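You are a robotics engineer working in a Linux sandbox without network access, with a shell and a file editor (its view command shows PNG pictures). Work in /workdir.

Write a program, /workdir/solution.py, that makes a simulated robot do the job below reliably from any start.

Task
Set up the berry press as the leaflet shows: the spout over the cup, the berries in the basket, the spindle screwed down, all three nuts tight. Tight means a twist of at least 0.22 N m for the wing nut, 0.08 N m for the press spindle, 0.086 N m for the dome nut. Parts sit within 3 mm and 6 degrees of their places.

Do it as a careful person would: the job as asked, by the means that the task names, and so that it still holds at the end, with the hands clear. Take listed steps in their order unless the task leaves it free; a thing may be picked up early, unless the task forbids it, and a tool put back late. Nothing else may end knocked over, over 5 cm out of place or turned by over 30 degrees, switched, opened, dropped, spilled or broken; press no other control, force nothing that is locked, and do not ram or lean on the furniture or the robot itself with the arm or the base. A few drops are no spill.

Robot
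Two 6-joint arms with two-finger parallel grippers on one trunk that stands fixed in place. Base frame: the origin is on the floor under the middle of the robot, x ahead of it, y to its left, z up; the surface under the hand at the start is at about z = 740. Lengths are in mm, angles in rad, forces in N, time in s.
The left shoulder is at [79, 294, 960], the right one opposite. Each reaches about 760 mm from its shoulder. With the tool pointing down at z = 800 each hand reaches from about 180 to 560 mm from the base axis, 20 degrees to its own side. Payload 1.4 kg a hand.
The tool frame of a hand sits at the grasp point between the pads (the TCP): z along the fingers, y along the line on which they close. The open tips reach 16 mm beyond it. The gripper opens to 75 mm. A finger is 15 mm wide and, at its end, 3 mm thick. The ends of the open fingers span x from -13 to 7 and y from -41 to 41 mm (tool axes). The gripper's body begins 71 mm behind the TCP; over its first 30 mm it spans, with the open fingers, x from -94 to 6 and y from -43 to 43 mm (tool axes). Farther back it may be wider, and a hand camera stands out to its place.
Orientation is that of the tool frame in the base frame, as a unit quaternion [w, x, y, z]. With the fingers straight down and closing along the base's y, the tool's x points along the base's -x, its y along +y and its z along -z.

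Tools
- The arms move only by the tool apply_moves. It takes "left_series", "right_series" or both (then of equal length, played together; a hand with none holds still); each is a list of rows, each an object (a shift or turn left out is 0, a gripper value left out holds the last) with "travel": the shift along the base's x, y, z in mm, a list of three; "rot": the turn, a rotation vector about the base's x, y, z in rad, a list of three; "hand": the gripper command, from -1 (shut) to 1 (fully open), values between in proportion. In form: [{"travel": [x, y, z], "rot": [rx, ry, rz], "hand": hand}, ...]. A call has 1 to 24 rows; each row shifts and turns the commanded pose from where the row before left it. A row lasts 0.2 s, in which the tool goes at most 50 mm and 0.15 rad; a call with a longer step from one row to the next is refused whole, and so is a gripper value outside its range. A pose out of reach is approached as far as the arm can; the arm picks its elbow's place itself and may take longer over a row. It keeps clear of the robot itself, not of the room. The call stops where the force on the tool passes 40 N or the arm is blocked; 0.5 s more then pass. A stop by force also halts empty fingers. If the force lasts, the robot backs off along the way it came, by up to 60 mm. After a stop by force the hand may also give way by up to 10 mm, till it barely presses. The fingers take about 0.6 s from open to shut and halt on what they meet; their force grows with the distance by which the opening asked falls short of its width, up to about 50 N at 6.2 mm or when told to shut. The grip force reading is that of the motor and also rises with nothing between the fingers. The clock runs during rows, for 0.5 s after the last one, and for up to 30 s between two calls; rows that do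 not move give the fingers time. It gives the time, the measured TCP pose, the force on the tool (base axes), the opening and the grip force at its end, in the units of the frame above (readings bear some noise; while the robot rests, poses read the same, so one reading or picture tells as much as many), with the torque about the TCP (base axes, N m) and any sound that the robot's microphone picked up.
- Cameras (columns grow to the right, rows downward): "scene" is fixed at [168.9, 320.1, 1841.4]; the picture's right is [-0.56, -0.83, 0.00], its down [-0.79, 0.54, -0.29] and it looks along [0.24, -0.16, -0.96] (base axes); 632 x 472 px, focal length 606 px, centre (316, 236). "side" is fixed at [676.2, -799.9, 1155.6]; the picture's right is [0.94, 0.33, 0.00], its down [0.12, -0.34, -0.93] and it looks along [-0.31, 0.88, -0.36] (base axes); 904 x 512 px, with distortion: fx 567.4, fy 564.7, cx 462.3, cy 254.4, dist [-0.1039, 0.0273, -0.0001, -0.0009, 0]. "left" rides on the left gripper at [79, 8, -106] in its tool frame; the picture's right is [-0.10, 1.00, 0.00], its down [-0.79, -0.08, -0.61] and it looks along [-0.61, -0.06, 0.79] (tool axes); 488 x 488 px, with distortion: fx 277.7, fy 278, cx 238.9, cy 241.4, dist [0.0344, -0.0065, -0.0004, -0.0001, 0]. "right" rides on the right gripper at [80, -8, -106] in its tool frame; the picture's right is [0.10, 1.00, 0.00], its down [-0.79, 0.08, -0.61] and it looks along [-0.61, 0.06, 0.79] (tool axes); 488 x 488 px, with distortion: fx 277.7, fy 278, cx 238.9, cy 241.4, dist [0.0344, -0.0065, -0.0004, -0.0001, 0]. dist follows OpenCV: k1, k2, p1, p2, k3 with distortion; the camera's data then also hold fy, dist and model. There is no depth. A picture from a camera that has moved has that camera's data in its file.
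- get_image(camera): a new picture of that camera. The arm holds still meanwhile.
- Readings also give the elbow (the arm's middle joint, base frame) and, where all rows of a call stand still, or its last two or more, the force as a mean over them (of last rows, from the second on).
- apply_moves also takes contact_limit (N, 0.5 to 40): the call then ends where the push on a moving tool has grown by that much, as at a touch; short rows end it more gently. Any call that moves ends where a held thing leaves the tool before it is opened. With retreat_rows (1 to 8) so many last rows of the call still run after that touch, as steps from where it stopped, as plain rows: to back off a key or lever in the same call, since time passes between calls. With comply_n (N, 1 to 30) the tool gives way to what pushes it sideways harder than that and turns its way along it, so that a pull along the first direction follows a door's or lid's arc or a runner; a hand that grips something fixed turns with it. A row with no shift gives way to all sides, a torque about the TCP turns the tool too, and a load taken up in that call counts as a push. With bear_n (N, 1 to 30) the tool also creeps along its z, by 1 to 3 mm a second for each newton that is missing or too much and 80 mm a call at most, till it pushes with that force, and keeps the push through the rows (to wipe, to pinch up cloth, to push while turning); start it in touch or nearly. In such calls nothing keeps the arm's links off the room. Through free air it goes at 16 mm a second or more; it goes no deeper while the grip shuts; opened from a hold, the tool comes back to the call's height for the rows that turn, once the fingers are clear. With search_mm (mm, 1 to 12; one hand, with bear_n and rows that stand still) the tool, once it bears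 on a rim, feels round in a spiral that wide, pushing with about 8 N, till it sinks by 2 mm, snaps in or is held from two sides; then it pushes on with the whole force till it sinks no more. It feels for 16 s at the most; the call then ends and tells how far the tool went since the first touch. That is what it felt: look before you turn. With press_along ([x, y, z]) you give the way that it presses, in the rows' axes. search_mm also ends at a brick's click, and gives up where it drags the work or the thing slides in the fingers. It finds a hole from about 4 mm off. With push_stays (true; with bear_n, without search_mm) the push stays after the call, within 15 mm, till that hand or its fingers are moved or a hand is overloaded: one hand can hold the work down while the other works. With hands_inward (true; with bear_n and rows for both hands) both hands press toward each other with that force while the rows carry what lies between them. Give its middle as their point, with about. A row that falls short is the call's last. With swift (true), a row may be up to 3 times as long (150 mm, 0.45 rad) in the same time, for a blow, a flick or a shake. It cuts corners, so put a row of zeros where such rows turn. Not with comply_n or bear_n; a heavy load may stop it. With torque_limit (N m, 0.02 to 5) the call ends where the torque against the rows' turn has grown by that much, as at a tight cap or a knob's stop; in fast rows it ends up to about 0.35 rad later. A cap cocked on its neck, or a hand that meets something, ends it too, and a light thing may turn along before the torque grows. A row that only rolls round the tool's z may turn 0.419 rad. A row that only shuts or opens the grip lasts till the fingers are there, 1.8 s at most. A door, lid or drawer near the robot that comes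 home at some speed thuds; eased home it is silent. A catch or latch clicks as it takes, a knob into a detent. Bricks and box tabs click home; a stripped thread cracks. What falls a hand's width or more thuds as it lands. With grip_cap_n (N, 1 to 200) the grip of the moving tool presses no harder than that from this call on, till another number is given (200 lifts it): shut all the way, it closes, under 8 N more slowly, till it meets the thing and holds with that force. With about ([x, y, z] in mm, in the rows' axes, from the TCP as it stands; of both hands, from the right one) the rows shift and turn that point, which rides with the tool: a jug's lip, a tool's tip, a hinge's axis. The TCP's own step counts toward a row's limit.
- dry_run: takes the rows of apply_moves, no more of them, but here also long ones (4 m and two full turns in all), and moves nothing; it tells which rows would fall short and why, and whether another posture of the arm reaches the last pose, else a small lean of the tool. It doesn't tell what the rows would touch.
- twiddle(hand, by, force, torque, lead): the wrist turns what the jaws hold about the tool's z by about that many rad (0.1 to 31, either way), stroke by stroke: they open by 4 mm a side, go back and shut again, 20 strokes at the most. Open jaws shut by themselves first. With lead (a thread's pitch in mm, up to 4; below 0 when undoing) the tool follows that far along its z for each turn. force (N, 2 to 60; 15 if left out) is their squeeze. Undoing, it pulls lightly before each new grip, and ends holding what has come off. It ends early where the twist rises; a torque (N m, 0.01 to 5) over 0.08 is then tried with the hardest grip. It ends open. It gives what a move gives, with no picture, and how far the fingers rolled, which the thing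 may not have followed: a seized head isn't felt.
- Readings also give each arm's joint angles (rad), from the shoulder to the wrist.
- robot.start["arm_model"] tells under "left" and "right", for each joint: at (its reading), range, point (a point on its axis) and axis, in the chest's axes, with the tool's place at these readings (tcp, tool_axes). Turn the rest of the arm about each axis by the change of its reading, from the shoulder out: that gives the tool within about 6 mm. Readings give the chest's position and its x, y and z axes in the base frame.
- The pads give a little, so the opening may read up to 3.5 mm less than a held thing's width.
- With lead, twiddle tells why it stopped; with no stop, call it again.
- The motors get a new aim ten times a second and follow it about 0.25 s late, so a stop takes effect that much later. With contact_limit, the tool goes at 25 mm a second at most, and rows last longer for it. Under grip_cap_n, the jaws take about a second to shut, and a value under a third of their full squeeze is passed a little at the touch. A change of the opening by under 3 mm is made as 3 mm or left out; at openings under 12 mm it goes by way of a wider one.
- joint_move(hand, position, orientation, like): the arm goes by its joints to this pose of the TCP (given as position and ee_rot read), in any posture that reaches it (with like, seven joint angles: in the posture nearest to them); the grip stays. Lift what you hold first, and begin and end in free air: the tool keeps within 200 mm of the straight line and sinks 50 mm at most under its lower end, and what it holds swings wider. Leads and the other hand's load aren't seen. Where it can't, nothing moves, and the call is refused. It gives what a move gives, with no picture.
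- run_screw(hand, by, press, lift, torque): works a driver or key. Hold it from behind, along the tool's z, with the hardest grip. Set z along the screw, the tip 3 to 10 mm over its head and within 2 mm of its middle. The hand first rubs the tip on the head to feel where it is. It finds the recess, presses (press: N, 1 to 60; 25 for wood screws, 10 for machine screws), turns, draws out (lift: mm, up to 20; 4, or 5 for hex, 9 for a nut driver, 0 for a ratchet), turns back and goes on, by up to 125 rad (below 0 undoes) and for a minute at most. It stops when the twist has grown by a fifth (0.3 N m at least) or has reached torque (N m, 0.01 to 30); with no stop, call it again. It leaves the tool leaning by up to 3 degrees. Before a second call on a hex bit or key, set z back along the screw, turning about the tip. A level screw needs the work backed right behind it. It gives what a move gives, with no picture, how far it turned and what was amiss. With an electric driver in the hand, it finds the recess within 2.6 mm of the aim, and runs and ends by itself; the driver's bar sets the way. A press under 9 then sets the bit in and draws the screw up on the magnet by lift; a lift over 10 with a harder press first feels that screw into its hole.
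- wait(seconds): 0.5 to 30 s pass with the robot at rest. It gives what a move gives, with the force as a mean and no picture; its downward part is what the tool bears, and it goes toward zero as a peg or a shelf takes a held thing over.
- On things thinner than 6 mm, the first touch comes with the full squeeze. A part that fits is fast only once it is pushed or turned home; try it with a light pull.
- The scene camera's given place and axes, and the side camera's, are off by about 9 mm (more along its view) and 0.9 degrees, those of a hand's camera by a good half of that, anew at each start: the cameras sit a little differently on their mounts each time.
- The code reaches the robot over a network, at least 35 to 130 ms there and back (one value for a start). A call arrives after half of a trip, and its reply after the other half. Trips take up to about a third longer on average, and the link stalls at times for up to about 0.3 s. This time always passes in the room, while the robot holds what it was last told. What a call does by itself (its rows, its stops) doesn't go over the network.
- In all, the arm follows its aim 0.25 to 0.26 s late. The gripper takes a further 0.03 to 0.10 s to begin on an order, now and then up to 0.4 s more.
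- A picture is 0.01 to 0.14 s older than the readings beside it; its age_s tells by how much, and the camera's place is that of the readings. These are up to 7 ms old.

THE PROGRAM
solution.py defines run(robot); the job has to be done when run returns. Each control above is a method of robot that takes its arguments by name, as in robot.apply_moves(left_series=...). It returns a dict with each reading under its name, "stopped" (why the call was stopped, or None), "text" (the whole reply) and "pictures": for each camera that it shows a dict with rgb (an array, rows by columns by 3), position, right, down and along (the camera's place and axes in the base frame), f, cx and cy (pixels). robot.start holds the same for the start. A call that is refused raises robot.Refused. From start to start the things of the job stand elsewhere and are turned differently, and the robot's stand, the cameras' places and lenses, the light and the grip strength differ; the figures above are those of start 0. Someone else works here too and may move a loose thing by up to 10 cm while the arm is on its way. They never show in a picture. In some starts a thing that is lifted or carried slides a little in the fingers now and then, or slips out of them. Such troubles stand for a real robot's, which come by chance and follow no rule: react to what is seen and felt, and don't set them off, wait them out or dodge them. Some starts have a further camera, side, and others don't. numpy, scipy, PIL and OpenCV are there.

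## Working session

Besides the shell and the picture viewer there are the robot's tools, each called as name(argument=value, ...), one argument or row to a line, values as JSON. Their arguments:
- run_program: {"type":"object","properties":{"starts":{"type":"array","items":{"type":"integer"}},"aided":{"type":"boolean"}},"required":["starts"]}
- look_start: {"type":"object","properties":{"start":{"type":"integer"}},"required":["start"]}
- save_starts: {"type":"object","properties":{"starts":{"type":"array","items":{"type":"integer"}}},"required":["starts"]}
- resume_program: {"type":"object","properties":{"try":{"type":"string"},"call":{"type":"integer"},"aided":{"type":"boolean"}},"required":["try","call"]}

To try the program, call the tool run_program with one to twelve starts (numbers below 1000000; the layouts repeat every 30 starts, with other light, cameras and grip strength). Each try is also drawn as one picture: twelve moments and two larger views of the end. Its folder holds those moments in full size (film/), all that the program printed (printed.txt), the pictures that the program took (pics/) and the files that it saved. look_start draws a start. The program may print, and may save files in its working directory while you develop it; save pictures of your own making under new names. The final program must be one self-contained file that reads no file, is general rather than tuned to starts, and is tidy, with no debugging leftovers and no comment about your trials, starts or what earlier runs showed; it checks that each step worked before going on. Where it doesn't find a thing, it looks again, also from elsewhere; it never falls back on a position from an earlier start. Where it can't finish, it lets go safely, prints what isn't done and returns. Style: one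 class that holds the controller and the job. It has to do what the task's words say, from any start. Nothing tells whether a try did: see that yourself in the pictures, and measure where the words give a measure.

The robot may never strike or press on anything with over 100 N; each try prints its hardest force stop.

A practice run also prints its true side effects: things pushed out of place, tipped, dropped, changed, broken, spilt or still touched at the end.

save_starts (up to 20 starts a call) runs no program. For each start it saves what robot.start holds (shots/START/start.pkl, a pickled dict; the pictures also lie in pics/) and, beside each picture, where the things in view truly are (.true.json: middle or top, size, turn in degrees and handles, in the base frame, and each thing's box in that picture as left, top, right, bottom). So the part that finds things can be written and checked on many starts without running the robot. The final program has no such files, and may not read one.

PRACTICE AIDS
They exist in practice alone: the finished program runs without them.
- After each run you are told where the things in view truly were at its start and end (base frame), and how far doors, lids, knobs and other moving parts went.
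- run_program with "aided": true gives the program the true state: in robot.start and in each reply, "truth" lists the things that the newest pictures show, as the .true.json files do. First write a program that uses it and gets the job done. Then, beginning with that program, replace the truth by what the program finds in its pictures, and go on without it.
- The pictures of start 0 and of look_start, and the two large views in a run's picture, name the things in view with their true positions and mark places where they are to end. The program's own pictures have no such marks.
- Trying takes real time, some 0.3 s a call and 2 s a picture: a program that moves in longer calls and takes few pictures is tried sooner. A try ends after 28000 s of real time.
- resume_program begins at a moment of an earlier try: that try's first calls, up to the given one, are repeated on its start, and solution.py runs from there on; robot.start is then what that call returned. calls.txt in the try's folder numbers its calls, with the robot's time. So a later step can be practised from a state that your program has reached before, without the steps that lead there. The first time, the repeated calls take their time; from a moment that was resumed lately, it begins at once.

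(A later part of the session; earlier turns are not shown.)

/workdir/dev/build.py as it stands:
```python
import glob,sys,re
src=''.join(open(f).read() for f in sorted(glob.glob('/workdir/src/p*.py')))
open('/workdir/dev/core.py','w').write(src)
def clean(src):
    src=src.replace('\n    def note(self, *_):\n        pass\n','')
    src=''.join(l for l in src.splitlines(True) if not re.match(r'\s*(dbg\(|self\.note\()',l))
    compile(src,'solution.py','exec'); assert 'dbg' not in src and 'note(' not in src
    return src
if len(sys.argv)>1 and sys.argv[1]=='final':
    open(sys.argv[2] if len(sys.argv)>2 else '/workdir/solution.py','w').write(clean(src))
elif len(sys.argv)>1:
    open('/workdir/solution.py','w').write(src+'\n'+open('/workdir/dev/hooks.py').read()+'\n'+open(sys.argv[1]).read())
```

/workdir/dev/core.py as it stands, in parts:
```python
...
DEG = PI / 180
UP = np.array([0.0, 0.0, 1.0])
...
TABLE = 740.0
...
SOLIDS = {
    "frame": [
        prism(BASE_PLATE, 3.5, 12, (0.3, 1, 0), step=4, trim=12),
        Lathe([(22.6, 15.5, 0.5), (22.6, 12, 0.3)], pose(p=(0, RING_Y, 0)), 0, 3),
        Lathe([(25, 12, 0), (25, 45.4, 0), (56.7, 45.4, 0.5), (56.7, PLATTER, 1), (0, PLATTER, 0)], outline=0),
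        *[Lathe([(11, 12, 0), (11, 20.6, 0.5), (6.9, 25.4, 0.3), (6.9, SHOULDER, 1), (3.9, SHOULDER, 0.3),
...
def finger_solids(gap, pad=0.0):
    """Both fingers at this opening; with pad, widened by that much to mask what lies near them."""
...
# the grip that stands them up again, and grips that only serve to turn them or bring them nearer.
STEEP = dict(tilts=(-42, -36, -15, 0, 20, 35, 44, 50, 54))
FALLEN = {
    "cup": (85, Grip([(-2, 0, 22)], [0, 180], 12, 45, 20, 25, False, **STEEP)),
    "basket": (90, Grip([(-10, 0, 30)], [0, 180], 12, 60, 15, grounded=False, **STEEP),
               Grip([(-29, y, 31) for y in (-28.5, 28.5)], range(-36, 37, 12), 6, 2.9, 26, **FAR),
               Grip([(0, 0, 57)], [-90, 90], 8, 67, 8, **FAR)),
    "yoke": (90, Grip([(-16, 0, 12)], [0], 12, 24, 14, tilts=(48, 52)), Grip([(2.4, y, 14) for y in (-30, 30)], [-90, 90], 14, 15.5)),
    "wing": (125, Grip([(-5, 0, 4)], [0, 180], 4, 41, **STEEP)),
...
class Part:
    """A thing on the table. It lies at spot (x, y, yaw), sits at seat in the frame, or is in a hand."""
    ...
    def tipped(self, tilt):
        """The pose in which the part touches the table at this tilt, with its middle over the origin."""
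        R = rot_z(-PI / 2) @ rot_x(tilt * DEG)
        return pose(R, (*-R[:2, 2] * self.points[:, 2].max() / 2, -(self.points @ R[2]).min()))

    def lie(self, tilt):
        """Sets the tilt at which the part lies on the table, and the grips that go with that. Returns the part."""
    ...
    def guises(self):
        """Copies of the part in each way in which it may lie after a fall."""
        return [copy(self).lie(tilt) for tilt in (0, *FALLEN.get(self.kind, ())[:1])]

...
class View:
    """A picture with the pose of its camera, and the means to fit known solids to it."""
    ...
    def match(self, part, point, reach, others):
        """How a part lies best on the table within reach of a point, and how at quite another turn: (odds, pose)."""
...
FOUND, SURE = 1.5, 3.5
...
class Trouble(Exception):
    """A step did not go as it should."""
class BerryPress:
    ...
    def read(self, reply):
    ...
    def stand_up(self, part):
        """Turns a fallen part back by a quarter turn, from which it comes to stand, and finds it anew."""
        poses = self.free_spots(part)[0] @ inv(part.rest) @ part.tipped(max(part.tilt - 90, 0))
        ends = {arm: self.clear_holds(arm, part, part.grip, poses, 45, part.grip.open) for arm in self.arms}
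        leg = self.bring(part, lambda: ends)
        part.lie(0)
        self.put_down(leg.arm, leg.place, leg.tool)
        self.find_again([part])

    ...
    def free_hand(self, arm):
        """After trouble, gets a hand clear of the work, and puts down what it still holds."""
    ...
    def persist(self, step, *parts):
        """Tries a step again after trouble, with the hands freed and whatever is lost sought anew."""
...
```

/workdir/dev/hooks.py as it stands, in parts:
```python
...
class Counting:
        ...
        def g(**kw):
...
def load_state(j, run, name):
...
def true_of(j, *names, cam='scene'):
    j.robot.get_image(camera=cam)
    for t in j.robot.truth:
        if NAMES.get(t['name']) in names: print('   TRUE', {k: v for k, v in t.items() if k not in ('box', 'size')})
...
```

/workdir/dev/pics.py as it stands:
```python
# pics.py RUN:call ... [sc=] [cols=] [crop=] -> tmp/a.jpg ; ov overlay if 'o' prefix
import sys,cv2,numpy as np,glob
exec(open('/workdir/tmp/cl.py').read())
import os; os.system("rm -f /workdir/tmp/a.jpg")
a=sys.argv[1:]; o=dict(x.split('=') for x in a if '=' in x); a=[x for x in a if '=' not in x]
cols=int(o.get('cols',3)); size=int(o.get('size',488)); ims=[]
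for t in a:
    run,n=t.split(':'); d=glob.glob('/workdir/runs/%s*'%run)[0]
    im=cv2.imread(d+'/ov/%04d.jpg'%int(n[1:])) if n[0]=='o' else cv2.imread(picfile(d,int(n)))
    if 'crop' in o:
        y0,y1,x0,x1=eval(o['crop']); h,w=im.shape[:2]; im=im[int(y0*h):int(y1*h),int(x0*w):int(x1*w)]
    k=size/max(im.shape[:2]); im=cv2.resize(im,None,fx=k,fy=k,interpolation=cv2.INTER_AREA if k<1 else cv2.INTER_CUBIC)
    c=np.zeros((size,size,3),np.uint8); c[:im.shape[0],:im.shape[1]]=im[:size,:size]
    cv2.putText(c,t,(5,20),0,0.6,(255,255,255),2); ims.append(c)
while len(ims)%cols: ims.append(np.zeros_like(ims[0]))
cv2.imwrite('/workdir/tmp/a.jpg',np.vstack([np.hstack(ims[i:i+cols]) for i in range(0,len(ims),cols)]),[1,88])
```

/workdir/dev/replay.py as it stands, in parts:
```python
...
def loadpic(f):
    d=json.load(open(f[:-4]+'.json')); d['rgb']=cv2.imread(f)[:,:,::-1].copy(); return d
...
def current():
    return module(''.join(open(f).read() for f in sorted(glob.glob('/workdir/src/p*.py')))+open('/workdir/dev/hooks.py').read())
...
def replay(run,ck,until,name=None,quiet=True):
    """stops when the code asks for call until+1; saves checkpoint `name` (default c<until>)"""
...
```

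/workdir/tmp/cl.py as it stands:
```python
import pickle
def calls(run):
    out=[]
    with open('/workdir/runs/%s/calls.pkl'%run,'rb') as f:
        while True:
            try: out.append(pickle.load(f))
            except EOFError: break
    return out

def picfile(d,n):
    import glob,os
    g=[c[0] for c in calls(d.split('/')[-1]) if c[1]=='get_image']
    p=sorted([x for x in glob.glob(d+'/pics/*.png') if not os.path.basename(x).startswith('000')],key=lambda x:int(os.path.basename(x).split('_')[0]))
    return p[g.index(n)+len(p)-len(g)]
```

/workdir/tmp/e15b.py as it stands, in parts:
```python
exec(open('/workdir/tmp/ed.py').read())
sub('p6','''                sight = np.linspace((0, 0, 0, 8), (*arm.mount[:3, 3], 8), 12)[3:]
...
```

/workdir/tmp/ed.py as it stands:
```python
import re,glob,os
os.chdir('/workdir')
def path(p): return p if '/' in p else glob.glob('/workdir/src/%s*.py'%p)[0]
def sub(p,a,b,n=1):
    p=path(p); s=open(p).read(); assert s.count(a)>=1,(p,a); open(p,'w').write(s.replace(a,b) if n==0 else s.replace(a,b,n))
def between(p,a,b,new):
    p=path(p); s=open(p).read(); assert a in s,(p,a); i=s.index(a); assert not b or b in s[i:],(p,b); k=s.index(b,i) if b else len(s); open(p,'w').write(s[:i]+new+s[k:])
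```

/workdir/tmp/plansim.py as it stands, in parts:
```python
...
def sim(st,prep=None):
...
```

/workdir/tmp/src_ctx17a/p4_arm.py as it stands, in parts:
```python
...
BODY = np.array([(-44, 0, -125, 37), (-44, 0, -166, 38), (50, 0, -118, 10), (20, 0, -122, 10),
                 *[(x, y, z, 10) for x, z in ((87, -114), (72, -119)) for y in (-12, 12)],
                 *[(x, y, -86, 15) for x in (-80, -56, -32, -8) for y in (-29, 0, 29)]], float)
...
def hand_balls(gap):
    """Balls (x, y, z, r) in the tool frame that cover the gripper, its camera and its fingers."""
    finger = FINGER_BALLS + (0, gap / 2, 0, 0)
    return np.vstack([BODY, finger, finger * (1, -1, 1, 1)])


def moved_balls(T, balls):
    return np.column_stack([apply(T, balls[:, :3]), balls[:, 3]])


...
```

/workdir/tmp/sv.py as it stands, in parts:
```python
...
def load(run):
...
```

```bash
cd /workdir
grep -n "^BODY\|def hand_balls" -A12 src/p4_arm.py | head -50; cat > tmp/t112.py <<'E'
exec(open('/workdir/tmp/dry.py').read())
for k in FALLEN:
    p=Part(k if k!='wing' else 'wing 1',slice(0,3)).lie(FALLEN[k][0]); g=p.grip
    for i,G in enumerate(g.grasps[:,0]):
        row=[]
        for R in (p.rest,p.tipped(max(p.tilt-90,0))):
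            T=R@G; b=moved_balls(T,hand_balls(g.open)); bb=moved_balls(T,BODY)
            row.append('lean %4.0f hand %5.1f body %5.1f'%(np.arctan2(-T[2,0],-T[2,2])/DEG,(b[:,2]-b[:,3]).min(),(bb[:,2]-bb[:,3]).min()))
        if abs(np.arctan2(-T[2,0],-T[2,2]))<1.25: print(k,i,' | '.join(row))
E
python3 tmp/t112.py
```

```text
14:BODY = np.array([(-44, 0, -125, 37), (-44, 0, -166, 38), (50, 0, -118, 10), (20, 0, -122, 10),
15-                 *[(x, y, z, 10) for x, z in ((87, -114), (72, -119)) for y in (-12, 12)],
16-                 *[(x, y, -86, 15) for x in (-80, -56, -32, -8) for y in (-29, 0, 29)]], float)
17-FINGER_BALLS = np.array([(x, r - 0.3, z, r)
18-                         for z, r in ((13, 2.4), (7, 2.7), (0, 3.2), (-8, 4), (-17, 5), (-28, 7.5), (-42, 10.5), (-60, 13))
19-                         for x in np.linspace(7 - r, 1.4 * r - 3.5 - 0.95 * (14.5 - z), 2 if z > 10 else 4)]
20-                        + [(-52, 9, -47, 9), *[(x, y, z, 8) for x, z in ((-1, -61), (-72, -58), (-87, -61)) for y in (8, 22)]])
21-
22-
23-def straightness(q):
24-    """How far the elbow is into the last of its range, where the arm is hard to control and its readings stray."""
25-    return np.maximum(0.8 - q[..., 2], 0)
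26-
--
28:def hand_balls(gap):
29-    """Balls (x, y, z, r) in the tool frame that cover the gripper, its camera and its fingers."""
30-    finger = FINGER_BALLS + (0, gap / 2, 0, 0)
31-    return np.vstack([BODY, finger, finger * (1, -1, 1, 1)])
32-
33-
34-def moved_balls(T, balls):
35-    return np.column_stack([apply(T, balls[:, :3]), balls[:, 3]])
36-
37-
38-class Arm:
39-    """What is known of one arm: its kinematics, the errors of its readings, its camera and its load.
40-
cup 4 lean   20 hand  10.6 body  94.2 | lean  -65 hand -38.5 body -28.5
cup 5 lean   35 hand  10.9 body  60.1 | lean  -50 hand -12.5 body   1.9
cup 6 lean   44 hand  11.0 body  37.5 | lean  -41 hand   3.8 body  20.2
cup 7 lean   50 hand  11.0 body  21.9 | lean  -35 hand   8.5 body  32.0
cup 8 lean   54 hand  11.0 body  11.4 | lean  -31 hand   7.6 body  39.4
cup 9 lean  -42 hand   2.2 body  18.4 | lean   43 hand   2.6 body  31.7
cup 10 lean  -36 hand   9.9 body  31.3 | lean   49 hand   3.8 body  17.3
cup 11 lean  -15 hand   9.5 body  72.2 | lean   70 hand -34.6 body -34.6
basket 4 lean   20 hand  18.6 body 102.2 | lean  -70 hand -22.4 body -14.3
basket 5 lean   35 hand  18.9 body  68.1 | lean  -55 hand   2.5 body  15.6
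basket 6 lean   44 hand  19.0 body  45.5 | lean  -46 hand  18.6 body  34.0
basket 7 lean   50 hand  19.0 body  29.9 | lean  -40 hand  29.2 body  45.9
basket 8 lean   54 hand  19.0 body  19.4 | lean  -36 hand  32.1 body  53.5
basket 9 lean  -42 hand  10.2 body  26.4 | lean   48 hand  27.3 body  43.4
basket 10 lean  -36 hand  17.9 body  39.3 | lean   54 hand  28.6 body  29.0
yoke 0 lean   48 hand   1.0 body  17.1 | lean  -42 hand   8.3 body  24.6
yoke 1 lean   52 hand   1.0 body   6.6 | lean  -38 hand  15.2 body  32.4
wing 4 lean   20 hand   0.6 body  84.2 | lean  -70 hand -47.9 body -39.7
wing 5 lean   35 hand   0.9 body  50.1 | lean  -55 hand -21.4 body  -8.4
wing 6 lean   44 hand   1.0 body  27.5 | lean  -46 hand  -4.0 body  11.4
wing 7 lean   50 hand   1.0 body  11.9 | lean  -40 hand   7.9 body  24.5
wing 8 lean   54 hand   1.0 body   1.4 | lean  -36 hand  11.7 body  33.1
wing 9 lean  -42 hand  -7.8 body   8.4 | lean   48 hand   7.2 body  23.3
wing 10 lean  -36 hand  -0.1 body  21.3 | lean   54 hand   8.0 body   8.4
dome 4 lean   20 hand   0.6 body  84.2 | lean  -70 hand -56.0 body -47.9
dome 5 lean   35 hand   0.9 body  50.1 | lean  -55 hand -30.3 body -17.2
dome 6 lean   44 hand   1.0 body  27.5 | lean  -46 hand -13.7 body   1.7
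dome 7 lean   50 hand   1.0 body  11.9 | lean  -40 hand  -2.6 body  14.0
dome 8 lean   54 hand   1.0 body   1.4 | lean  -36 hand   0.6 body  22.0
dome 9 lean  -42 hand  -7.8 body   8.4 | lean   48 hand  -3.9 body  12.2
dome 10 lean  -36 hand  -0.1 body  21.3 | lean   54 hand  -3.1 body  -2.7
```

```bash
cd /workdir && cat > tmp/e1.py <<'E'
exec(open('/workdir/tmp/ed.py').read())
sub('p2','tilts=(-42, -36, -15, 0, 20, 35, 44, 50, 54)','tilts=(-34, -20, 0, 20, 35, 44, 49, 53)')
sub('p2','24, 14, tilts=(48, 52))','24, 14, tilts=(45, 49, 53))')
sub('p7','max(part.tilt - 90, 0)','max(part.tilt - 87, 20)')
sub('p7','Turns a fallen part back by a quarter turn, from which it comes to stand, and finds it anew.','Turns a fallen part back so far that it comes to stand when it is let go, and finds it anew.')
E
python3 tmp/e1.py && python3 dev/build.py && export OMP_NUM_THREADS=1 OPENBLAS_NUM_THREADS=1; (timeout 550 python3 tmp/t111.py 1 "range(0,30)" "['yoke','basket']" > tmp/o1.txt 2>&1 &) ; timeout 550 python3 tmp/t111.py 2 "range(0,10)" "['cup','wing 1','dome']" > tmp/o2.txt 2>&1; sleep 20; grep yoke tmp/o1.txt; grep basket tmp/o1.txt | grep -i "trouble\|L"; cat tmp/o2.txt
```

```text
0 yoke [ 370. -246.] -128 d 315 5s yoke:r15L > yoke:l49 >
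1 yoke [665. 211.] 18 d 612 2s yoke:l49 >
2 yoke [ 537. -136.] -71 d 505 3s yoke:l49 >
3 yoke [ 520. -162.] 90 d 480 3s yoke:r45 >
4 yoke [707. -87.] 127 d 681 4s yoke:r48L > yoke:r49 >
5 yoke [ 639. -199.] 91 d 587 5s yoke:r25L > yoke:r45 >
6 yoke [ 601. -280.] 109 d 542 4s yoke:r15L > yoke:r45 >
7 yoke [ 697. -240.] -10 d 640 4s yoke:r49 >
8 yoke [ 726. -185.] -79 d 676 3s yoke:r42L > yoke:l45 >
9 yoke [ 530. -306.] -6 d 470 2s yoke:r45 >
10 yoke [ 451. -364.] 151 d 396 5s yoke:r15L > yoke:r45 >
11 yoke [ 735. -117.] -104 d 699 2s TROUBLE no hand can carry the yoke
12 yoke [ 684. -267.] -66 d 624 3s yoke:r35L > yoke:r45 >
13 yoke [ 638. -330.] -28 d 578 3s yoke:r45 >
14 yoke [643. -32.] -25 d 642 3s yoke:r42L > yoke:r45 >
15 yoke [755. -20.] -109 d 749 2s TROUBLE no hand can carry the yoke
16 yoke [ 612. -314.] 95 d 552 4s yoke:r15L > yoke:r45 >
17 yoke [ 712. -162.] -16 d 667 3s yoke:r53 >
18 yoke [ 542. -212.] -48 d 490 3s yoke:r45 >
19 yoke [643. -73.] 28 d 625 3s yoke:r49 >
20 yoke [ 714. -287.] 150 d 654 4s TROUBLE no hand can carry the yoke
21 yoke [ 413. -115.] -40 d 398 3s yoke:l49 (tight -1) >
22 yoke [ 752. -348.] 176 d 693 2s TROUBLE no hand can carry the yoke
23 yoke [ 605. -235.] 1 d 549 2s yoke:r45 >
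24 yoke [ 665. -367.] -21 d 609 2s yoke:r49 >
25 yoke [493. -86.] 126 d 483 5s yoke:r15L > yoke:r45 >
26 yoke [319.  76.] -170 d 342 4s yoke:l15L > yoke:l45 >
27 yoke [613. -97.] 22 d 590 3s yoke:r45 >
28 yoke [ 647. -104.] 37 d 619 4s yoke:r49 >
29 yoke [ 636. -216.] 14 d 582 2s TROUBLE no hand can carry the yoke
0 basket [493. 526.] -14 d 489 2s basket:l35 >
1 basket [203. 706.] 7 d 431 2s basket:l44 >
2 basket [456. 498.] -17 d 443 3s basket:l44 >
3 basket [305. 418.] -7 d 272 4s basket:l-0 > basket:l44 >
5 basket [431. 441.] 33 d 397 4s basket:l44 >
7 basket [496. 549.] 26 d 502 3s basket:l44 >
8 basket [648. 289.] 55 d 588 2s basket:l53 >
9 basket [337. 456.] 16 d 317 2s basket:l20 >
10 basket [425. 412.] 29 d 382 4s basket:l35 (tight -1) >
11 basket [518. 411.] 59 d 471 2s basket:l44 >
12 basket [608. 542.] -19 d 599 2s basket:l49 >
13 basket [502. 290.] -22 d 442 3s basket:l44 >
14 basket [691. 478.] 56 d 656 2s basket:l53 >
15 basket [329. 445.] -44 d 306 2s basket:l-34 >
16 basket [611. 390.] -22 d 558 3s basket:l35 >
17 basket [552. 230.] 41 d 497 3s basket:l44 >
18 basket [500. 470.] -39 d 472 3s basket:l35 >
19 basket [494. 387.] 52 d 442 3s basket:l44 >
20 basket [265. 443.] -76 d 250 4s basket:l-20 >
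21 basket [351. 431.] -19 d 319 2s basket:l44 >
22 basket [593. 140.] 25 d 557 2s basket:l44 >
23 basket [507. 485.] 85 d 484 1s basket:l44 >
24 basket [664. 586.] -87 d 668 4s basket:l53L > basket:l44 >
25 basket [421. 295.] 23 d 361 3s basket:l44 >
26 basket [532. 388.] -4 d 480 3s basket:l44 >
27 basket [448. 428.] 19 d 409 3s basket:l35 >
28 basket [287. 363.] -45 d 236 4s basket:l-0 > basket:r49 >
29 basket [678. 357.] 20 d 620 1s basket:l44 >
0 cup [265. 263.] 113 d 208 6s cup:l-20 >
0 wing 1 [293.   3.] 82 d 377 5s wing 1:r44 >
0 dome [ 348. -367.] -81 d 295 13s dome:r44 >
1 cup [412. 564.] -126 d 440 4s cup:l20 > cup:l-20 >
1 wing 1 [775. 331.] -28 d 716 4s TROUBLE no hand can carry the wing 1
1 dome [613. -48.] 66 d 607 8s dome:r49 >
2 cup [212.  95.] 99 d 255 8s TROUBLE no hand can carry the cup
2 wing 1 [ 318. -105.] -10 d 323 9s wing 1:r-0 > wing 1:l53 >
2 dome [482. -56.] -142 d 487 19s dome:r20 > dome:l44 >
3 cup [562.  90.] 65 d 545 6s cup:r44 >
3 wing 1 [ 615. -353.] -34 d 558 7s wing 1:r53 >
3 dome [ 372. -256.] 130 d 315 14s dome:r-20 >
4 cup [336. 167.] -102 d 306 5s cup:l20 >
4 wing 1 [324. -70.] 33 d 350 6s wing 1:r20 > wing 1:r53 >
4 dome [ 384. -155.] -109 d 355 12s dome:l44 >
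5 cup [275. 343.] 37 d 219 9s cup:l-0 > cup:l44 >
5 wing 1 [552. -72.] 120 d 542 9s wing 1:l44 > wing 1:r49 >
5 dome [ 344. -330.] -4 d 285 19s dome:r35 >
6 cup [543. 234.] 157 d 487 6s TROUBLE no hand can carry the cup
6 wing 1 [ 473. -487.] 42 d 453 6s wing 1:r49 >
6 dome [ 334. -145.] -98 d 315 13s dome:l44 >
7 cup [371. 321.] -165 d 312 9s cup:l20 > cup:l-20 >
7 wing 1 [286.  79.] 102 d 316 9s wing 1:r53 >
7 dome [ 234. -375.] -176 d 190 18s dome:r-20 >
8 cup [387. 461.] 8 d 365 5s cup:l35 >
8 wing 1 [ 633. -314.] -104 d 573 5s TROUBLE no hand can carry the wing 1
8 dome [ 368. -189.] 23 d 327 9s dome:r35 >
9 cup [333. 447.] -113 d 310 7s cup:l20 (tight -1) > cup:l-20 >
9 wing 1 [384. -93.] 145 d 384 5s TROUBLE no hand can carry the wing 1
9 dome [ 316. -110.] -149 d 319 13s dome:r-20 >
```

```bash
cd /workdir && grep CHECKPOINT runs/055_*/out.txt | cut -c1-90; tail -2 runs/055_start3/calls.txt | cut -c1-200; cat > dev/t_u.py <<'E'

def run(robot):
    st = int(os.getcwd().split('start')[-1]); robot = Counting(robot)
    globals()['find_table'] = lambda v: (0, 0, 0)
    robot.start['pictures'] = pickle.load(open('/workdir/shots/%d/start.pkl' % (st % 30), 'rb'))['pictures']
    j = BerryPress(robot); load_state(j, '055_start%d' % st, 'end'); j.read(robot.start)
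    for p in j.parts.values(): p.fell = False
    rng = np.random.default_rng(1)
    def step(part):
        if part.tilt and part.trust >= FOUND: j.stand_up(part)
        if part.trust < FOUND or part.tilt: raise Trouble('not found standing')
    globals()['TRIES'] = 5
    for name in {3: ['basket', 'yoke', 'wing 1'], 16: ['basket', 'wing 2'], 27: ['cup', 'dome'], 19: ['basket', 'yoke', 'dome']}[st]:
        part = j.parts[name]; part.fell = True; part.trust = 0; part.spot[:2] += rng.normal(0, 25, 2)
        print('=====', name); true_of(j, part.kind)
        try: j.persist(step, part)
        except Trouble as e: print('GAVE UP', e)
        except Exception: print('CRASH', traceback.format_exc())
        for a in j.arms: j.free_hand(a)
        part.trust = max(part.trust, 4)
        print('RESULT', name, part.tilt, part.spot, robot.t); true_of(j, part.kind)
E
python3 dev/build.py dev/t_u.py
```

```text
runs/055_start16/out.txt:CHECKPOINT survey call 34 t 98.4
runs/055_start16/out.txt:CHECKPOINT fell_wing 2 call 69 t 170.2
runs/055_start16/out.txt:CHECKPOINT fell_basket call 421 t 820.2
runs/055_start16/out.txt:CHECKPOINT end call 421 t 820.2
runs/055_start19/out.txt:CHECKPOINT survey call 33 t 110.4
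runs/055_start19/out.txt:CHECKPOINT fell_wing 1 call 46 t 149.6
runs/055_start19/out.txt:CHECKPOINT fell_wing 2 call 71 t 197.9
runs/055_start19/out.txt:CHECKPOINT fell_dome call 82 t 217.1
runs/055_start19/out.txt:CHECKPOINT fell_cup call 239 t 488.4
runs/055_start19/out.txt:CHECKPOINT fell_yoke call 273 t 556.8
runs/055_start19/out.txt:CHECKPOINT fell_basket call 328 t 650.6
runs/055_start19/out.txt:CHECKPOINT end call 328 t 650.6
runs/055_start27/out.txt:CHECKPOINT survey call 31 t 92.9
runs/055_start27/out.txt:CHECKPOINT fell_dome call 45 t 124.9
runs/055_start27/out.txt:CHECKPOINT fell_cup call 179 t 357.1
runs/055_start27/out.txt:CHECKPOINT end call 272 t 534.0
runs/055_start3/out.txt:CHECKPOINT survey call 36 t 122.8
runs/055_start3/out.txt:CHECKPOINT fell_wing 1 call 80 t 207.6
runs/055_start3/out.txt:CHECKPOINT fell_cup call 363 t 738.6
runs/055_start3/out.txt:CHECKPOINT fell_yoke call 386 t 784.1
runs/055_start3/out.txt:CHECKPOINT fell_basket call 452 t 897.1
runs/055_start3/out.txt:CHECKPOINT end call 452 t 897.1
451 897.1 s joint_move
452 897.2 s get_image
```

```bash
cd /workdir && for s in 16 19 27; do tail -2 runs/055_start$s/calls.txt | cut -c1-80; done
```

```text
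420 820.2 s joint_move
421 820.3 s get_image
327 650.6 s joint_move
328 650.7 s get_image
271 529.9 s get_image
272 534.0 s apply_moves
```

resume_program(
  try="055_start3",
  call=451,
  aided=true,
)

```text
start 3: the program ran to its end; ended at 1330 s after 196 calls; force stops 1, the hardest at 40 N; side effects: bp ram was dropped, not set down; bp basket was dropped, not set down; bp berries was dropped, not set down; picture: runs/056_start3/film.png
truly, at the start (base frame, mm): berry press frame middle [349.0, 38.0, 830.0], turned -3.0 degrees; enamel juice cup middle [533.0, 85.0, 757.0], turned -149.0 degrees; spouted juice pan middle [486.0, 301.0, 750.0], turned -91.0 degrees; grooved drain disc middle [346.0, 197.0, 745.0], turned 151.0 degrees; perforated press basket middle [282.0, 436.0, 774.0], turned -135.0 degrees; muslin berry parcel middle [468.0, 419.0, 761.0], turned -73.0 degrees; pressing plate middle [450.0, -276.0, 756.0], turned 24.0 degrees; press yoke middle [547.0, -153.0, 750.0], turned 107.0 degrees; cross handle middle [637.0, 37.0, 745.0], turned 99.0 degrees; wing nut middle [590.0, -360.0, 750.0], turned 31.0 degrees; wing nut middle [252.0, -229.0, 750.0], turned -120.0 degrees; press spindle middle [680.0, -113.0, 751.0], turned 18.0 degrees; dome nut middle [378.0, -286.0, 750.0], turned 36.0 degrees; spindle holder middle [445.0, -110.0, 753.0], turned -90.0 degrees; leaflet middle [723.0, 338.0, 873.0], turned -89.0 degrees
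truly, at the end (base frame, mm): berry press frame middle [349.0, 38.0, 830.0], turned -3.0 degrees; enamel juice cup middle [455.0, 117.0, 766.0], turned -74.0 degrees; spouted juice pan middle [486.0, 301.0, 750.0], turned -91.0 degrees; grooved drain disc middle [341.0, 199.0, 745.0], turned 153.0 degrees; perforated press basket middle [311.0, 404.0, 770.0], turned -145.0 degrees; muslin berry parcel middle [446.0, 411.0, 761.0], turned -77.0 degrees; pressing plate middle [423.0, -264.0, 756.0], turned 6.0 degrees; press yoke middle [381.0, -423.0, 752.0], turned 1.0 degrees; cross handle middle [660.0, -1.0, 745.0], turned 106.0 degrees; wing nut middle [346.0, -203.0, 750.0], turned -149.0 degrees; wing nut middle [252.0, -247.0, 750.0], turned -120.0 degrees; press spindle middle [680.0, -113.0, 751.0], turned 18.0 degrees; dome nut middle [361.0, -282.0, 750.0], turned 33.0 degrees; spindle holder middle [424.0, -113.0, 753.0], turned -97.0 degrees
```

```bash
cd /workdir; grep -v "   find .* same\|   see " runs/056_start3/out.txt | grep -v "find \(frame\|leaflet\)" | cut -c1-190 | head -150
```

```text
===== basket
   TRUE {'name': 'perforated press basket', 'centre': [311.0, 404.0, 770.0], 'yaw': -145.0, 'tilt': 90, 'foot_top_z': [740.0, 801.0]}
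Trouble: not found standing
CRASH Traceback (most recent call last):
  File "solution.py", line 2559, in run
    try: j.persist(step, part)
         ~~~~~~~~~^^^^^^^^^^^^
  File "solution.py", line 2427, in persist
    self.recover(part)
    ~~~~~~~~~~~~^^^^^^
  File "solution.py", line 2366, in recover
    seat = self.seat_for(part) @ pose(p=part.step.release * UP * (part.kind in THREADS))
           ~~~~~~~~~~~~~^^^^^^
  File "solution.py", line 1671, in seat_for
    return pose(p=np.add(part.step.place, self.parts[part.step.on].seat[:3, 3] if part.step.on else 0))
                                          ~~~~~~~~~~~~~~~~~~~~~~~~~~~~~^^^^^^^
TypeError: 'NoneType' object is not subscriptable

RESULT basket 0 [319.64 424.54  -2.53] 911.2
   TRUE {'name': 'perforated press basket', 'centre': [311.0, 404.0, 770.0], 'yaw': -145.0, 'tilt': 90, 'foot_top_z': [740.0, 801.0]}
===== yoke
   TRUE {'name': 'press yoke', 'centre': [488.0, -175.0, 752.0], 'yaw': 106.0, 'tilt': 90, 'foot_top_z': [740.0, 764.0]}
Trouble: not found standing
   find handle 0 8.9 1.7 handle  [681.68  -8.4 ]
   find yoke 90 3.0 0.7 yoke  [ 513.75 -179.79]
   find plate 0 -0.9 0.3 None  [478.06 113.92]
   find basket 90 1.5 1.3 basket  [309.47 431.67]
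LOOK right [ 293.76 -372.01 1051.65] 937.6 {'plate': 1.5, 'yoke': np.float64(0.7), 'handle': 1.5}
   find yoke 90 5.1 1.5 yoke  [ 481.1  -176.42]
   find basket 90 1.0 0.1 basket  [292.82 425.52]
LOOK right [ 490.23 -245.41  931.48] 951.9 {'yoke': np.float64(1.5), 'handle': np.float64(3.4)}
   find yoke 90 -0.6 0.4 yoke  [ 498.7 -182.4]
LOOK right [ 276.26 -102.88  976.65] 959.0 {'yoke': np.float64(1.5)}
LOOK right [ 337.97 -231.89 1076.48] 966.9 {'yoke': np.float64(3.4)}
   no relay
   relay 2 19.554132934484148
PLAN yoke right [ 540.1 -150.   751.9] lean 15 15 [ 0.35  1.11  1.01  0.93  1.33 -1.15] 966.9
   pinpoint [(5.7, array([ 1.15,  3.03, -0.  ])), (1.9, array([-9.89, 39.3 , -0.  ])), (3.6, array([-5.02,  7.23,  3.14]))]
   touch [ 0.06 -0.2  -0.4 ]
   at grasp [-0.52  0.68  0.   -0.05 -0.05 -0.07]
   gap 15.8 [-0.23  0.68  0.7   0.04 -0.12 -0.06] [0.7 0.  1. ]
   put [-0.06 -1.55  2.   -0.52  0.22 -0.12] [2.  2.2 0.4]
PLAN yoke right last lean 45 -25 [ 0.    0.7   1.94  0.73  1.94 -0.94] 996.3
   pinpoint [(5.5, array([-0.4 ,  3.33, -0.  ])), (7.4, array([2.88, 2.29, 3.14])), (4.2, array([-1.85,  2.25, -0.  ]))]
   touch [-1.12 -0.06  0.72]
   at grasp [-1.48 -0.55  0.   -0.25  0.46 -0.15]
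   gap 0.0 [-1.08 -0.15  1.09 -0.15  0.35 -0.11] [-0.4 -0.5  0.4]
Trouble: the fingers missed the yoke
   find yoke 90 7.3 3.6 yoke  [ 541.55 -158.97]
   find basket 90 1.5 1.3 basket  [309.43 431.68]
LOOK right [ 375.82 -221.74  976.65] 1027.4 {'yoke': 1.5}
   no relay
   relay 2 20.612243124495855
PLAN yoke right [ 538.75 -245.05  751.9 ] lean 15 15 [ 0.16  1.03  1.17  0.77  1.37 -0.81] 1027.4
   pinpoint [(6.4, array([ 2.79,  1.46, -0.  ])), (1.9, array([ 2.38, 42.66, -0.  ])), (1.3, array([-2.03, 14.2 ,  3.14]))]
   touch [-0.    0.14  0.26]
   at grasp [ 1.03  1.67  0.   -0.02 -0.13  0.04]
   gap 15.8 [ 0.53  1.67  0.81 -0.01  0.04  0.1 ] [-0.9 -0.9 -0.3]
   put [-1.24 -0.28  1.56 -0.34  0.48  0.26] [-0.6 -0.5 -1.7]
PLAN yoke right last lean 45 -25 [ 0.    0.7   1.95  0.73  1.94 -0.94] 1054.6
   pinpoint [(6.6, array([ 0.03,  0.47, -0.  ])), (5.3, array([ 4.02, -1.99, -3.14])), (4.4, array([-0.01,  0.52, -0.  ]))]
   touch [-9.7   4.89  7.  ]
   at grasp [-4.95 -2.08 -5.63 -0.37  0.85 -0.17]
   gap 0.0 [-4.65 -2.08 -5.24 -0.3   0.72 -0.12] [ 0.2 -0.2 -0.1]
Trouble: the fingers missed the yoke
   find yoke 90 8.4 1.1 yoke  [ 554.37 -248.86]
   find basket 90 1.6 1.3 basket  [309.5  431.68]
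LOOK right [ 413.76 -372.01  976.65] 1088.3 {'yoke': np.float64(1.1)}
   find yoke 90 4.4 0.7 yoke  [ 548.54 -247.98]
   find pan 0 -0.4 0.2 pan  [490.76 290.65]
LOOK right [ 377.87 -150.04  976.65] 1098.7 {'yoke': np.float64(1.1)}
LOOK right [ 246.69 -256.34  947.29] 1106.5 {'yoke': np.float64(2.0)}
   no relay
   relay 2 21.029165226794525
PLAN yoke right [ 415.05 -411.25  751.9 ] lean 0 -0 [-0.34  0.71  1.83  0.61  1.57  0.25] 1106.5
   pinpoint [(5.5, array([-0.59, -3.6 , -0.  ])), (4.8, array([-4.7 , -1.23,  3.14])), (3.1, array([ 0.54, -1.71, -0.  ]))]
   touch [-0.22 -0.57  0.94]
   at grasp [-0.09 -0.95  0.   -0.3   0.06 -0.06]
   gap 15.8 [-0.59 -0.15  0.99 -0.1   0.17 -0.06] [ 2.1  0.1 -0.2]
   put [ 0.14 -0.38  2.21 -0.08  0.39  0.1 ] [ 0.8 -1.2  2.9]
PLAN yoke right last lean 45 -25 [ 0.    0.7   1.95  0.73  1.94 -0.94] 1132.8
   pinpoint [(6.7, array([-0.71, -2.23, -0.01])), (7.3, array([ 2.12,  1.43, -3.14])), (4.7, array([-0.71, -2.32, -0.01]))]
   touch [-1.07 -2.07  1.51]
   at grasp [-0.42 -0.36 -0.37 -0.02  0.03  0.02]
   gap 0.0 [-1.31 -0.48  0.13  0.2   0.03 -0.15] [ 0.  -0.8  0.1]
Trouble: the fingers missed the yoke
   find basket 90 1.5 1.3 basket  [309.45 431.68]
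LOOK right [ 306.29 -315.06 1076.48] 1164.9 {'yoke': np.float64(0.6)}
   find yoke 90 2.7 2.0 yoke  [ 408.34 -426.41]
LOOK right [ 226.44 -479.24  976.65] 1171.0 {'yoke': np.float64(2.0)}
   no relay
   relay 2 19.682195498121494
PLAN yoke right [ 380.  -430.1  751.9] lean 15 15 [-0.35  0.6   1.99  0.29  1.48 -0.28] 1171.0
   pinpoint [(6.5, array([-1.27,  1.69,  0.  ])), (3.5, array([-4.3,  3.5,  0. ])), (1.2, array([-33.73,  14.75,  -3.14]))]
   touch [-0.52  0.31  1.17]
   at grasp [-0.03 -0.6   0.    0.24  0.19 -0.06]
   gap 15.8 [-0.23 -0.6   0.81  0.25  0.19 -0.17] [ 0.2  0.4 -0.7]
   put [-0.57  0.34  1.87 -0.38  0.52 -0.19] [-1.4 -0.8  4.2]
PLAN yoke right last lean 45 -25 [ 0.    0.7   1.95  0.73  1.94 -0.94] 1191.9
   pinpoint [(6.5, array([ 2.2 , -0.75,  0.01])), (4.8, array([ 1.88, -5.36, -3.13])), (4.2, array([ 2.22, -0.68,  0.  ]))]
   !! call 589 apply_moves stopped: stopped in row 12 (right hand): the force on the tool passed its limit at 40 N (the readings are from after the stop); the commanded pose is now the measu
Trouble: the right arm was stopped: stopped in row 12 (right hand): the force on the tool passed its limit at 40 N (the readings are from after the stop); the commanded pose is now the measu
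GAVE UP 5 tries failed
RESULT yoke 90 [ 379.55 -418.6    -1.57] 1206.2
   TRUE {'name': 'press yoke', 'centre': [381.0, -423.0, 752.0], 'yaw': 1.0, 'tilt': 90, 'foot_top_z': [740.0, 764.0]}
===== wing 1
   TRUE {'name': 'wing nut', 'centre': [549.0, -341.0, 748.0], 'yaw': 63.0, 'tilt': 125, 'foot_top_z': [734.0, 761.0]}
   TRUE {'name': 'wing nut', 'centre': [252.0, -247.0, 750.0], 'yaw': -120.0, 'tilt': 0, 'foot_top_z': [740.0, 761.0]}
Trouble: not found standing
   find yoke 90 7.9 0.8 yoke  [ 392.52 -425.24]
   find wing 125 2.9 1.5 wing 1  [ 572.29 -356.32]
   find basket 90 1.5 1.3 basket  [309.52 431.71]
LOOK right [ 164.91 -220.95 1076.48] 1232.1 {'wing 1': np.float64(1.5), 'wing 2': 1.5}
   find yoke 90 7.6 1.7 yoke  [ 382.42 -418.81]
LOOK right [ 429.7  -358.62 1001.48] 1245.7 {'wing 1': np.float64(1.5)}
   relay 2 17.049449049679325
PLAN wing 1 right [ 568.72 -360.    753.74] lean 20 20 [-0.13  0.94  1.37  0.48  1.53 -0.07] 1245.7
   pinpoint [(2.9, array([0.75, 0.41, 0.01])), (1.1, array([0.54, 0.55, 0.02])), (-5.0, array([ 5.72, 10.24,  2.79]))]
   touch [-1.12  0.49  1.41]
   at grasp [1.26 0.4  0.   0.1  0.17 0.06]
   gap 39.0 [ 1.26  1.1   1.01 -0.06  0.09  0.15] [-0.1 -0.1 -0.1]
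   put [-0.06 -0.55  0.21 -0.08 -0.04  0.05] [-0.9 -0.7  3.2]
PLAN wing 1 right last lean 53 -34 [ 0.75  0.67  2.17  0.45  2.14 -1.24] 1273.3
   pinpoint [(5.9, array([2.6 , 0.38, 0.02])), (3.8, array([2.43, 0.33, 0.01])), (-0.0, array([ 8.36,  0.77, -3.11]))]
   touch [-1.59 -0.07  0.95]
   at grasp [-0.21 -0.58  0.13  0.03 -0.3  -0.14]
   gap 39.0 [ 0.2  -0.88  0.83 -0.02 -0.41 -0.04] [-0.9 -0.3 -0.4]
   put [ 0.01 -2.07  2.14 -1.11 -0.28  0.3 ] [-2.8  0.9  5.9]
   find yoke 90 7.9 0.8 yoke  [ 392.53 -425.24]
   find basket 90 1.4 1.3 basket  [309.52 431.72]
LOOK right [ 304.87 -201.11 1020.07] 1317.7 {'wing 1': np.float64(0.4)}
   find yoke 90 5.1 0.5 yoke  [ 378.78 -417.4 ]
RESULT wing 1 0 [ 342.06 -201.01    0.55] 1329.8
   TRUE {'name': 'wing nut', 'centre': [346.0, -203.0, 750.0], 'yaw': -149.0, 'tilt': 0, 'foot_top_z': [740.0, 761.0]}
   TRUE {'name': 'wing nut', 'centre': [252.0, -247.0, 750.0], 'yaw': -120.0, 'tilt': 0, 'foot_top_z': [740.0, 761.0]}
```

```bash
cd /workdir && grep -n "see .* yoke\|^PLAN yoke" runs/056_start3/out.txt | cut -c1-120 | tail -22; sed -n '/^58[5-9] /p;/^59[0-2] /p' runs/056_start3/calls.txt | cut -c1-150; ls runs/056_start3/ov | tr '\n' ' '
```

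```text
130:PLAN yoke right [ 538.75 -245.05  751.9 ] lean 15 15 [ 0.16  1.03  1.17  0.77  1.37 -0.81] 1027.4
132:   see 0513 yoke share 0.69 chi 0.7 [ 0.31 -2.56  0.88  0.1  -0.1  -0.12] 
136:   see 0520 yoke share 0.75 chi 0.0 [-0.75 -2.46  0.28  0.2   0.17  0.59] 
137:   see 0520 yoke share 0.65 chi 0.0 [-0.38 -0.61  0.47 -1.16  1.78  0.44] 
139:PLAN yoke right last lean 45 -25 [ 0.    0.7   1.95  0.73  1.94 -0.94] 1054.6
141:   see 0525 yoke share 0.74 chi 1.5 [-0.14  0.08  1.43 -0.09 -0.32 -0.04] 
175:   see 0541 yoke share 0.81 chi 1.1 [-16.77   9.07   0.42  -0.08  -0.18   1.4 ] 
184:   see 0544 yoke share 0.80 chi 1.4 [ 0.67 -2.47  0.08 -0.09 -0.09 -0.17] 
193:PLAN yoke right [ 415.05 -411.25  751.9 ] lean 0 -0 [-0.34  0.71  1.83  0.61  1.57  0.25] 1106.5
195:   see 0546 yoke share 0.64 chi 0.2 [ 0.17  0.26  0.32 -0.07  0.02  0.07] 
199:   see 0551 yoke share 0.73 chi 0.0 [ 1.3  -0.75  0.3   0.77  0.81  0.3 ] 
200:   see 0551 yoke share 0.74 chi 0.0 [-0.69  0.45  1.05  1.3   1.29  0.32] 
202:PLAN yoke right last lean 45 -25 [ 0.    0.7   1.95  0.73  1.94 -0.94] 1132.8
204:   see 0557 yoke share 0.61 chi 0.7 [-0.05 -0.21  0.6   0.13 -0.2   0.13] 
224:   see 0572 yoke share 0.63 chi 0.4 [ 0.17  0.09  0.11 -0.17  0.05  0.04] 
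231:   see 0574 yoke share 0.82 chi 1.8 [-2.24 -1.38 -0.46  0.03  0.08 -0.26] 
240:PLAN yoke right [ 380.  -430.1  751.9] lean 15 15 [-0.35  0.6   1.99  0.29  1.48 -0.28] 1171.0
242:   see 0577 yoke share 0.71 chi 1.1 [ 1.99 -0.72  0.9  -0.08 -0.18 -0.17] 
246:   see 0582 yoke share 0.71 chi 0.0 [ 0.04 -0.13  0.51  0.71  0.59  0.03] 
247:   see 0582 yoke share 0.71 chi 0.0 [ 0.03 -0.09  0.7   1.06  0.71  0.04] 
249:PLAN yoke right last lean 45 -25 [ 0.    0.7   1.95  0.73  1.94 -0.94] 1191.9
251:   see 0588 yoke share 0.74 chi 8.6 [-0.04  0.2   2.62 -0.64 -0.25 -0.03] 
585 1195.0 s apply_moves
586 1195.8 s joint_move
587 1195.8 s get_image
588 1199.7 s apply_moves
589 1200.5 s joint_move
590 1201.4 s apply_moves
591 1203.0 s apply_moves
592 1203.7 s joint_move
0478.jpg 0480.jpg 0483.jpg 0485.jpg 0487.jpg 0494.jpg 0499.jpg 0511.jpg 0513.jpg 0520.jpg 0525.jpg 0539.jpg 0541.jpg 0544.jpg 0546.jpg 0551.jpg 0557.jpg 0572.jpg 0574.jpg 0577.jpg 0582.jpg 0588.jpg 0608.jpg 0610.jpg 0613.jpg 0618.jpg 0624.jpg 0633.jpg 0641.jpg 
```

```bash
cd /workdir && python3 dev/pics.py 056_start3:o499 056_start3:o525 056_start3:o557 056_start3:o588 size=600 cols=2 crop=0,0.6,0.2,0.8; python3 - <<'E'
exec(open('/workdir/tmp/cl.py').read())
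for c in calls('056_start3'):
    if c[0] in (499,525,557,588): print(c[0],[(t['centre'],t['yaw'],t['tilt']) for t in c[3]['truth'] if 'yoke' in t['name']])
    if c[0] in (587,589,590): print(c[0],c[3]['right_position'],c[3]['right_contact_force'],c[3]['right_elbow'],c[3]['right_joint angles'])
E
```

```text
499 [([535.0, -152.0, 752.0], -90.0, 90)]
525 [([530.0, -241.0, 752.0], 60.0, 90)]
557 [([413.0, -416.0, 752.0], -30.0, 90)]
587 [378.8, -400.3, 798.9] [-0.7, -0.5, 1.2] [194.0, -305.8, 1197.9] [-0.049, 0.445, 0.0, 2.136, 0.52, 2.344, 1.566]
588 [([380.0, -419.0, 752.0], -1.0, 90)]
589 [382.1, -404.8, 757.4] [-0.2, 0.2, 1.6] [227.0, -306.0, 1179.1] [-0.035, 0.593, 0.0, 2.154, 0.349, 2.403, 1.543]
590 [382.2, -404.7, 757.4] [-1.2, 0.6, 1.0] [227.0, -306.0, 1179.1] [-0.035, 0.593, 0.0, 2.154, 0.349, 2.403, 1.543]
```

View /workdir/tmp/a.jpg

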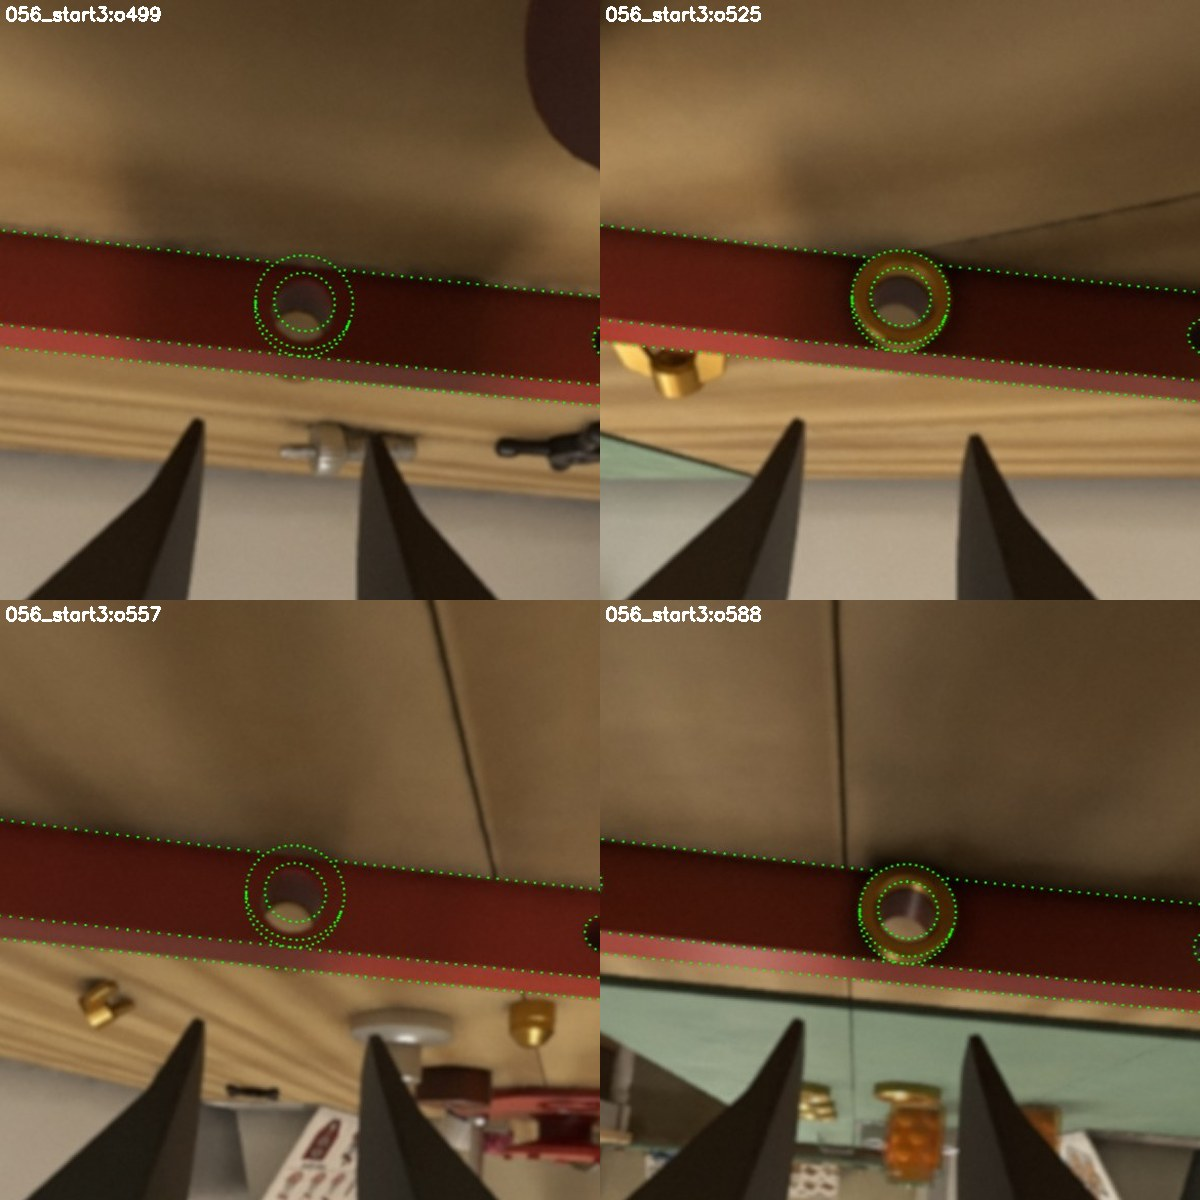

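```bash
cd /workdir && cat > tmp/t113.py <<'E'
exec(open('/workdir/dev/replay.py').read())
M=current(); globals().update({k:v for k,v in M.items() if k not in ('Fake','Refused','__name__')})
P={k:Part(k if k!='wing' else 'wing 1',slice(0,3)) for k in SOLIDS}
res={}
for d in sorted(glob.glob('/workdir/runs/054_start*'))[int(sys.argv[1])::2]:
    for f in sorted(glob.glob(d+'/fits/*.pkl')):
        n=int(f[-8:-4]); L=[]; fh=open(f,'rb')
        try:
            while 1: L.append(pickle.load(fh))
        except EOFError: pass
        for x in L:
            k=x['part'].split()[0]
            if k not in FALLEN or abs(x['T'][2,3]-TABLE)>12 or any(t[3]==x['part'] for t in x['tools']) or x['share']<0.4 or x['part'] in x['seated']: continue
            v=View(loadpic(picfile(d,n)),x['cam']); t=min(x['tools'],key=lambda t:norm(t[1][:3,3]-x['cam'][:3,3]))
            v.blockers.append((finger_solids(t[2],2),t[1]))
            oth=[(SOLIDS[a.split()[0]],T) for a,T in x['others'].items() if T is not None and a!=x['part'] and norm(T[:3,3]-x['T'][:3,3])<200]
            o=[max([m[0] for m in v.match(g,np.append(x['T'][:2,3],TABLE),0.4*g.radius+28,oth)],default=-9) for g in P[k].guises()]
            res.setdefault(k,[]).append(o)
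for k,r in res.items():
    r=np.maximum(np.array(r),-9); dd=r[:,0]-r[:,1]+0.5; print(k,len(r),'upright',np.percentile(r[:,0],(5,50)).round(1),'diff',np.sort(dd)[:8].round(1),'median',np.median(dd).round(1))
E
export OMP_NUM_THREADS=1 OPENBLAS_NUM_THREADS=1; (timeout 500 python3 tmp/t113.py 0 > tmp/o1.txt 2>&1 &); timeout 500 python3 tmp/t113.py 1; sleep 15; cat tmp/o1.txt
```

```text
yoke 24 upright [-0.4  6.2] diff [0.5 2.3 2.4 2.7 3.3 3.5 4.9 5.6] median 8.5
wing 39 upright [4.4 6.4] diff [1.4 2.5 3.5 3.9 5.  5.1 5.2 5.4] median 7.9
dome 17 upright [2.6 5.7] diff [0.2 0.4 0.7 0.8 0.9 1.6 1.7 1.9] median 1.9
cup 15 upright [2.1 5.3] diff [2.7 2.7 2.9 3.2 3.5 3.5 3.6 5.2] median 5.2
basket 18 upright [2.1 3.1] diff [2.6 3.8 4.2 4.6 4.7 4.7 4.8 4.9] median 5.0
```

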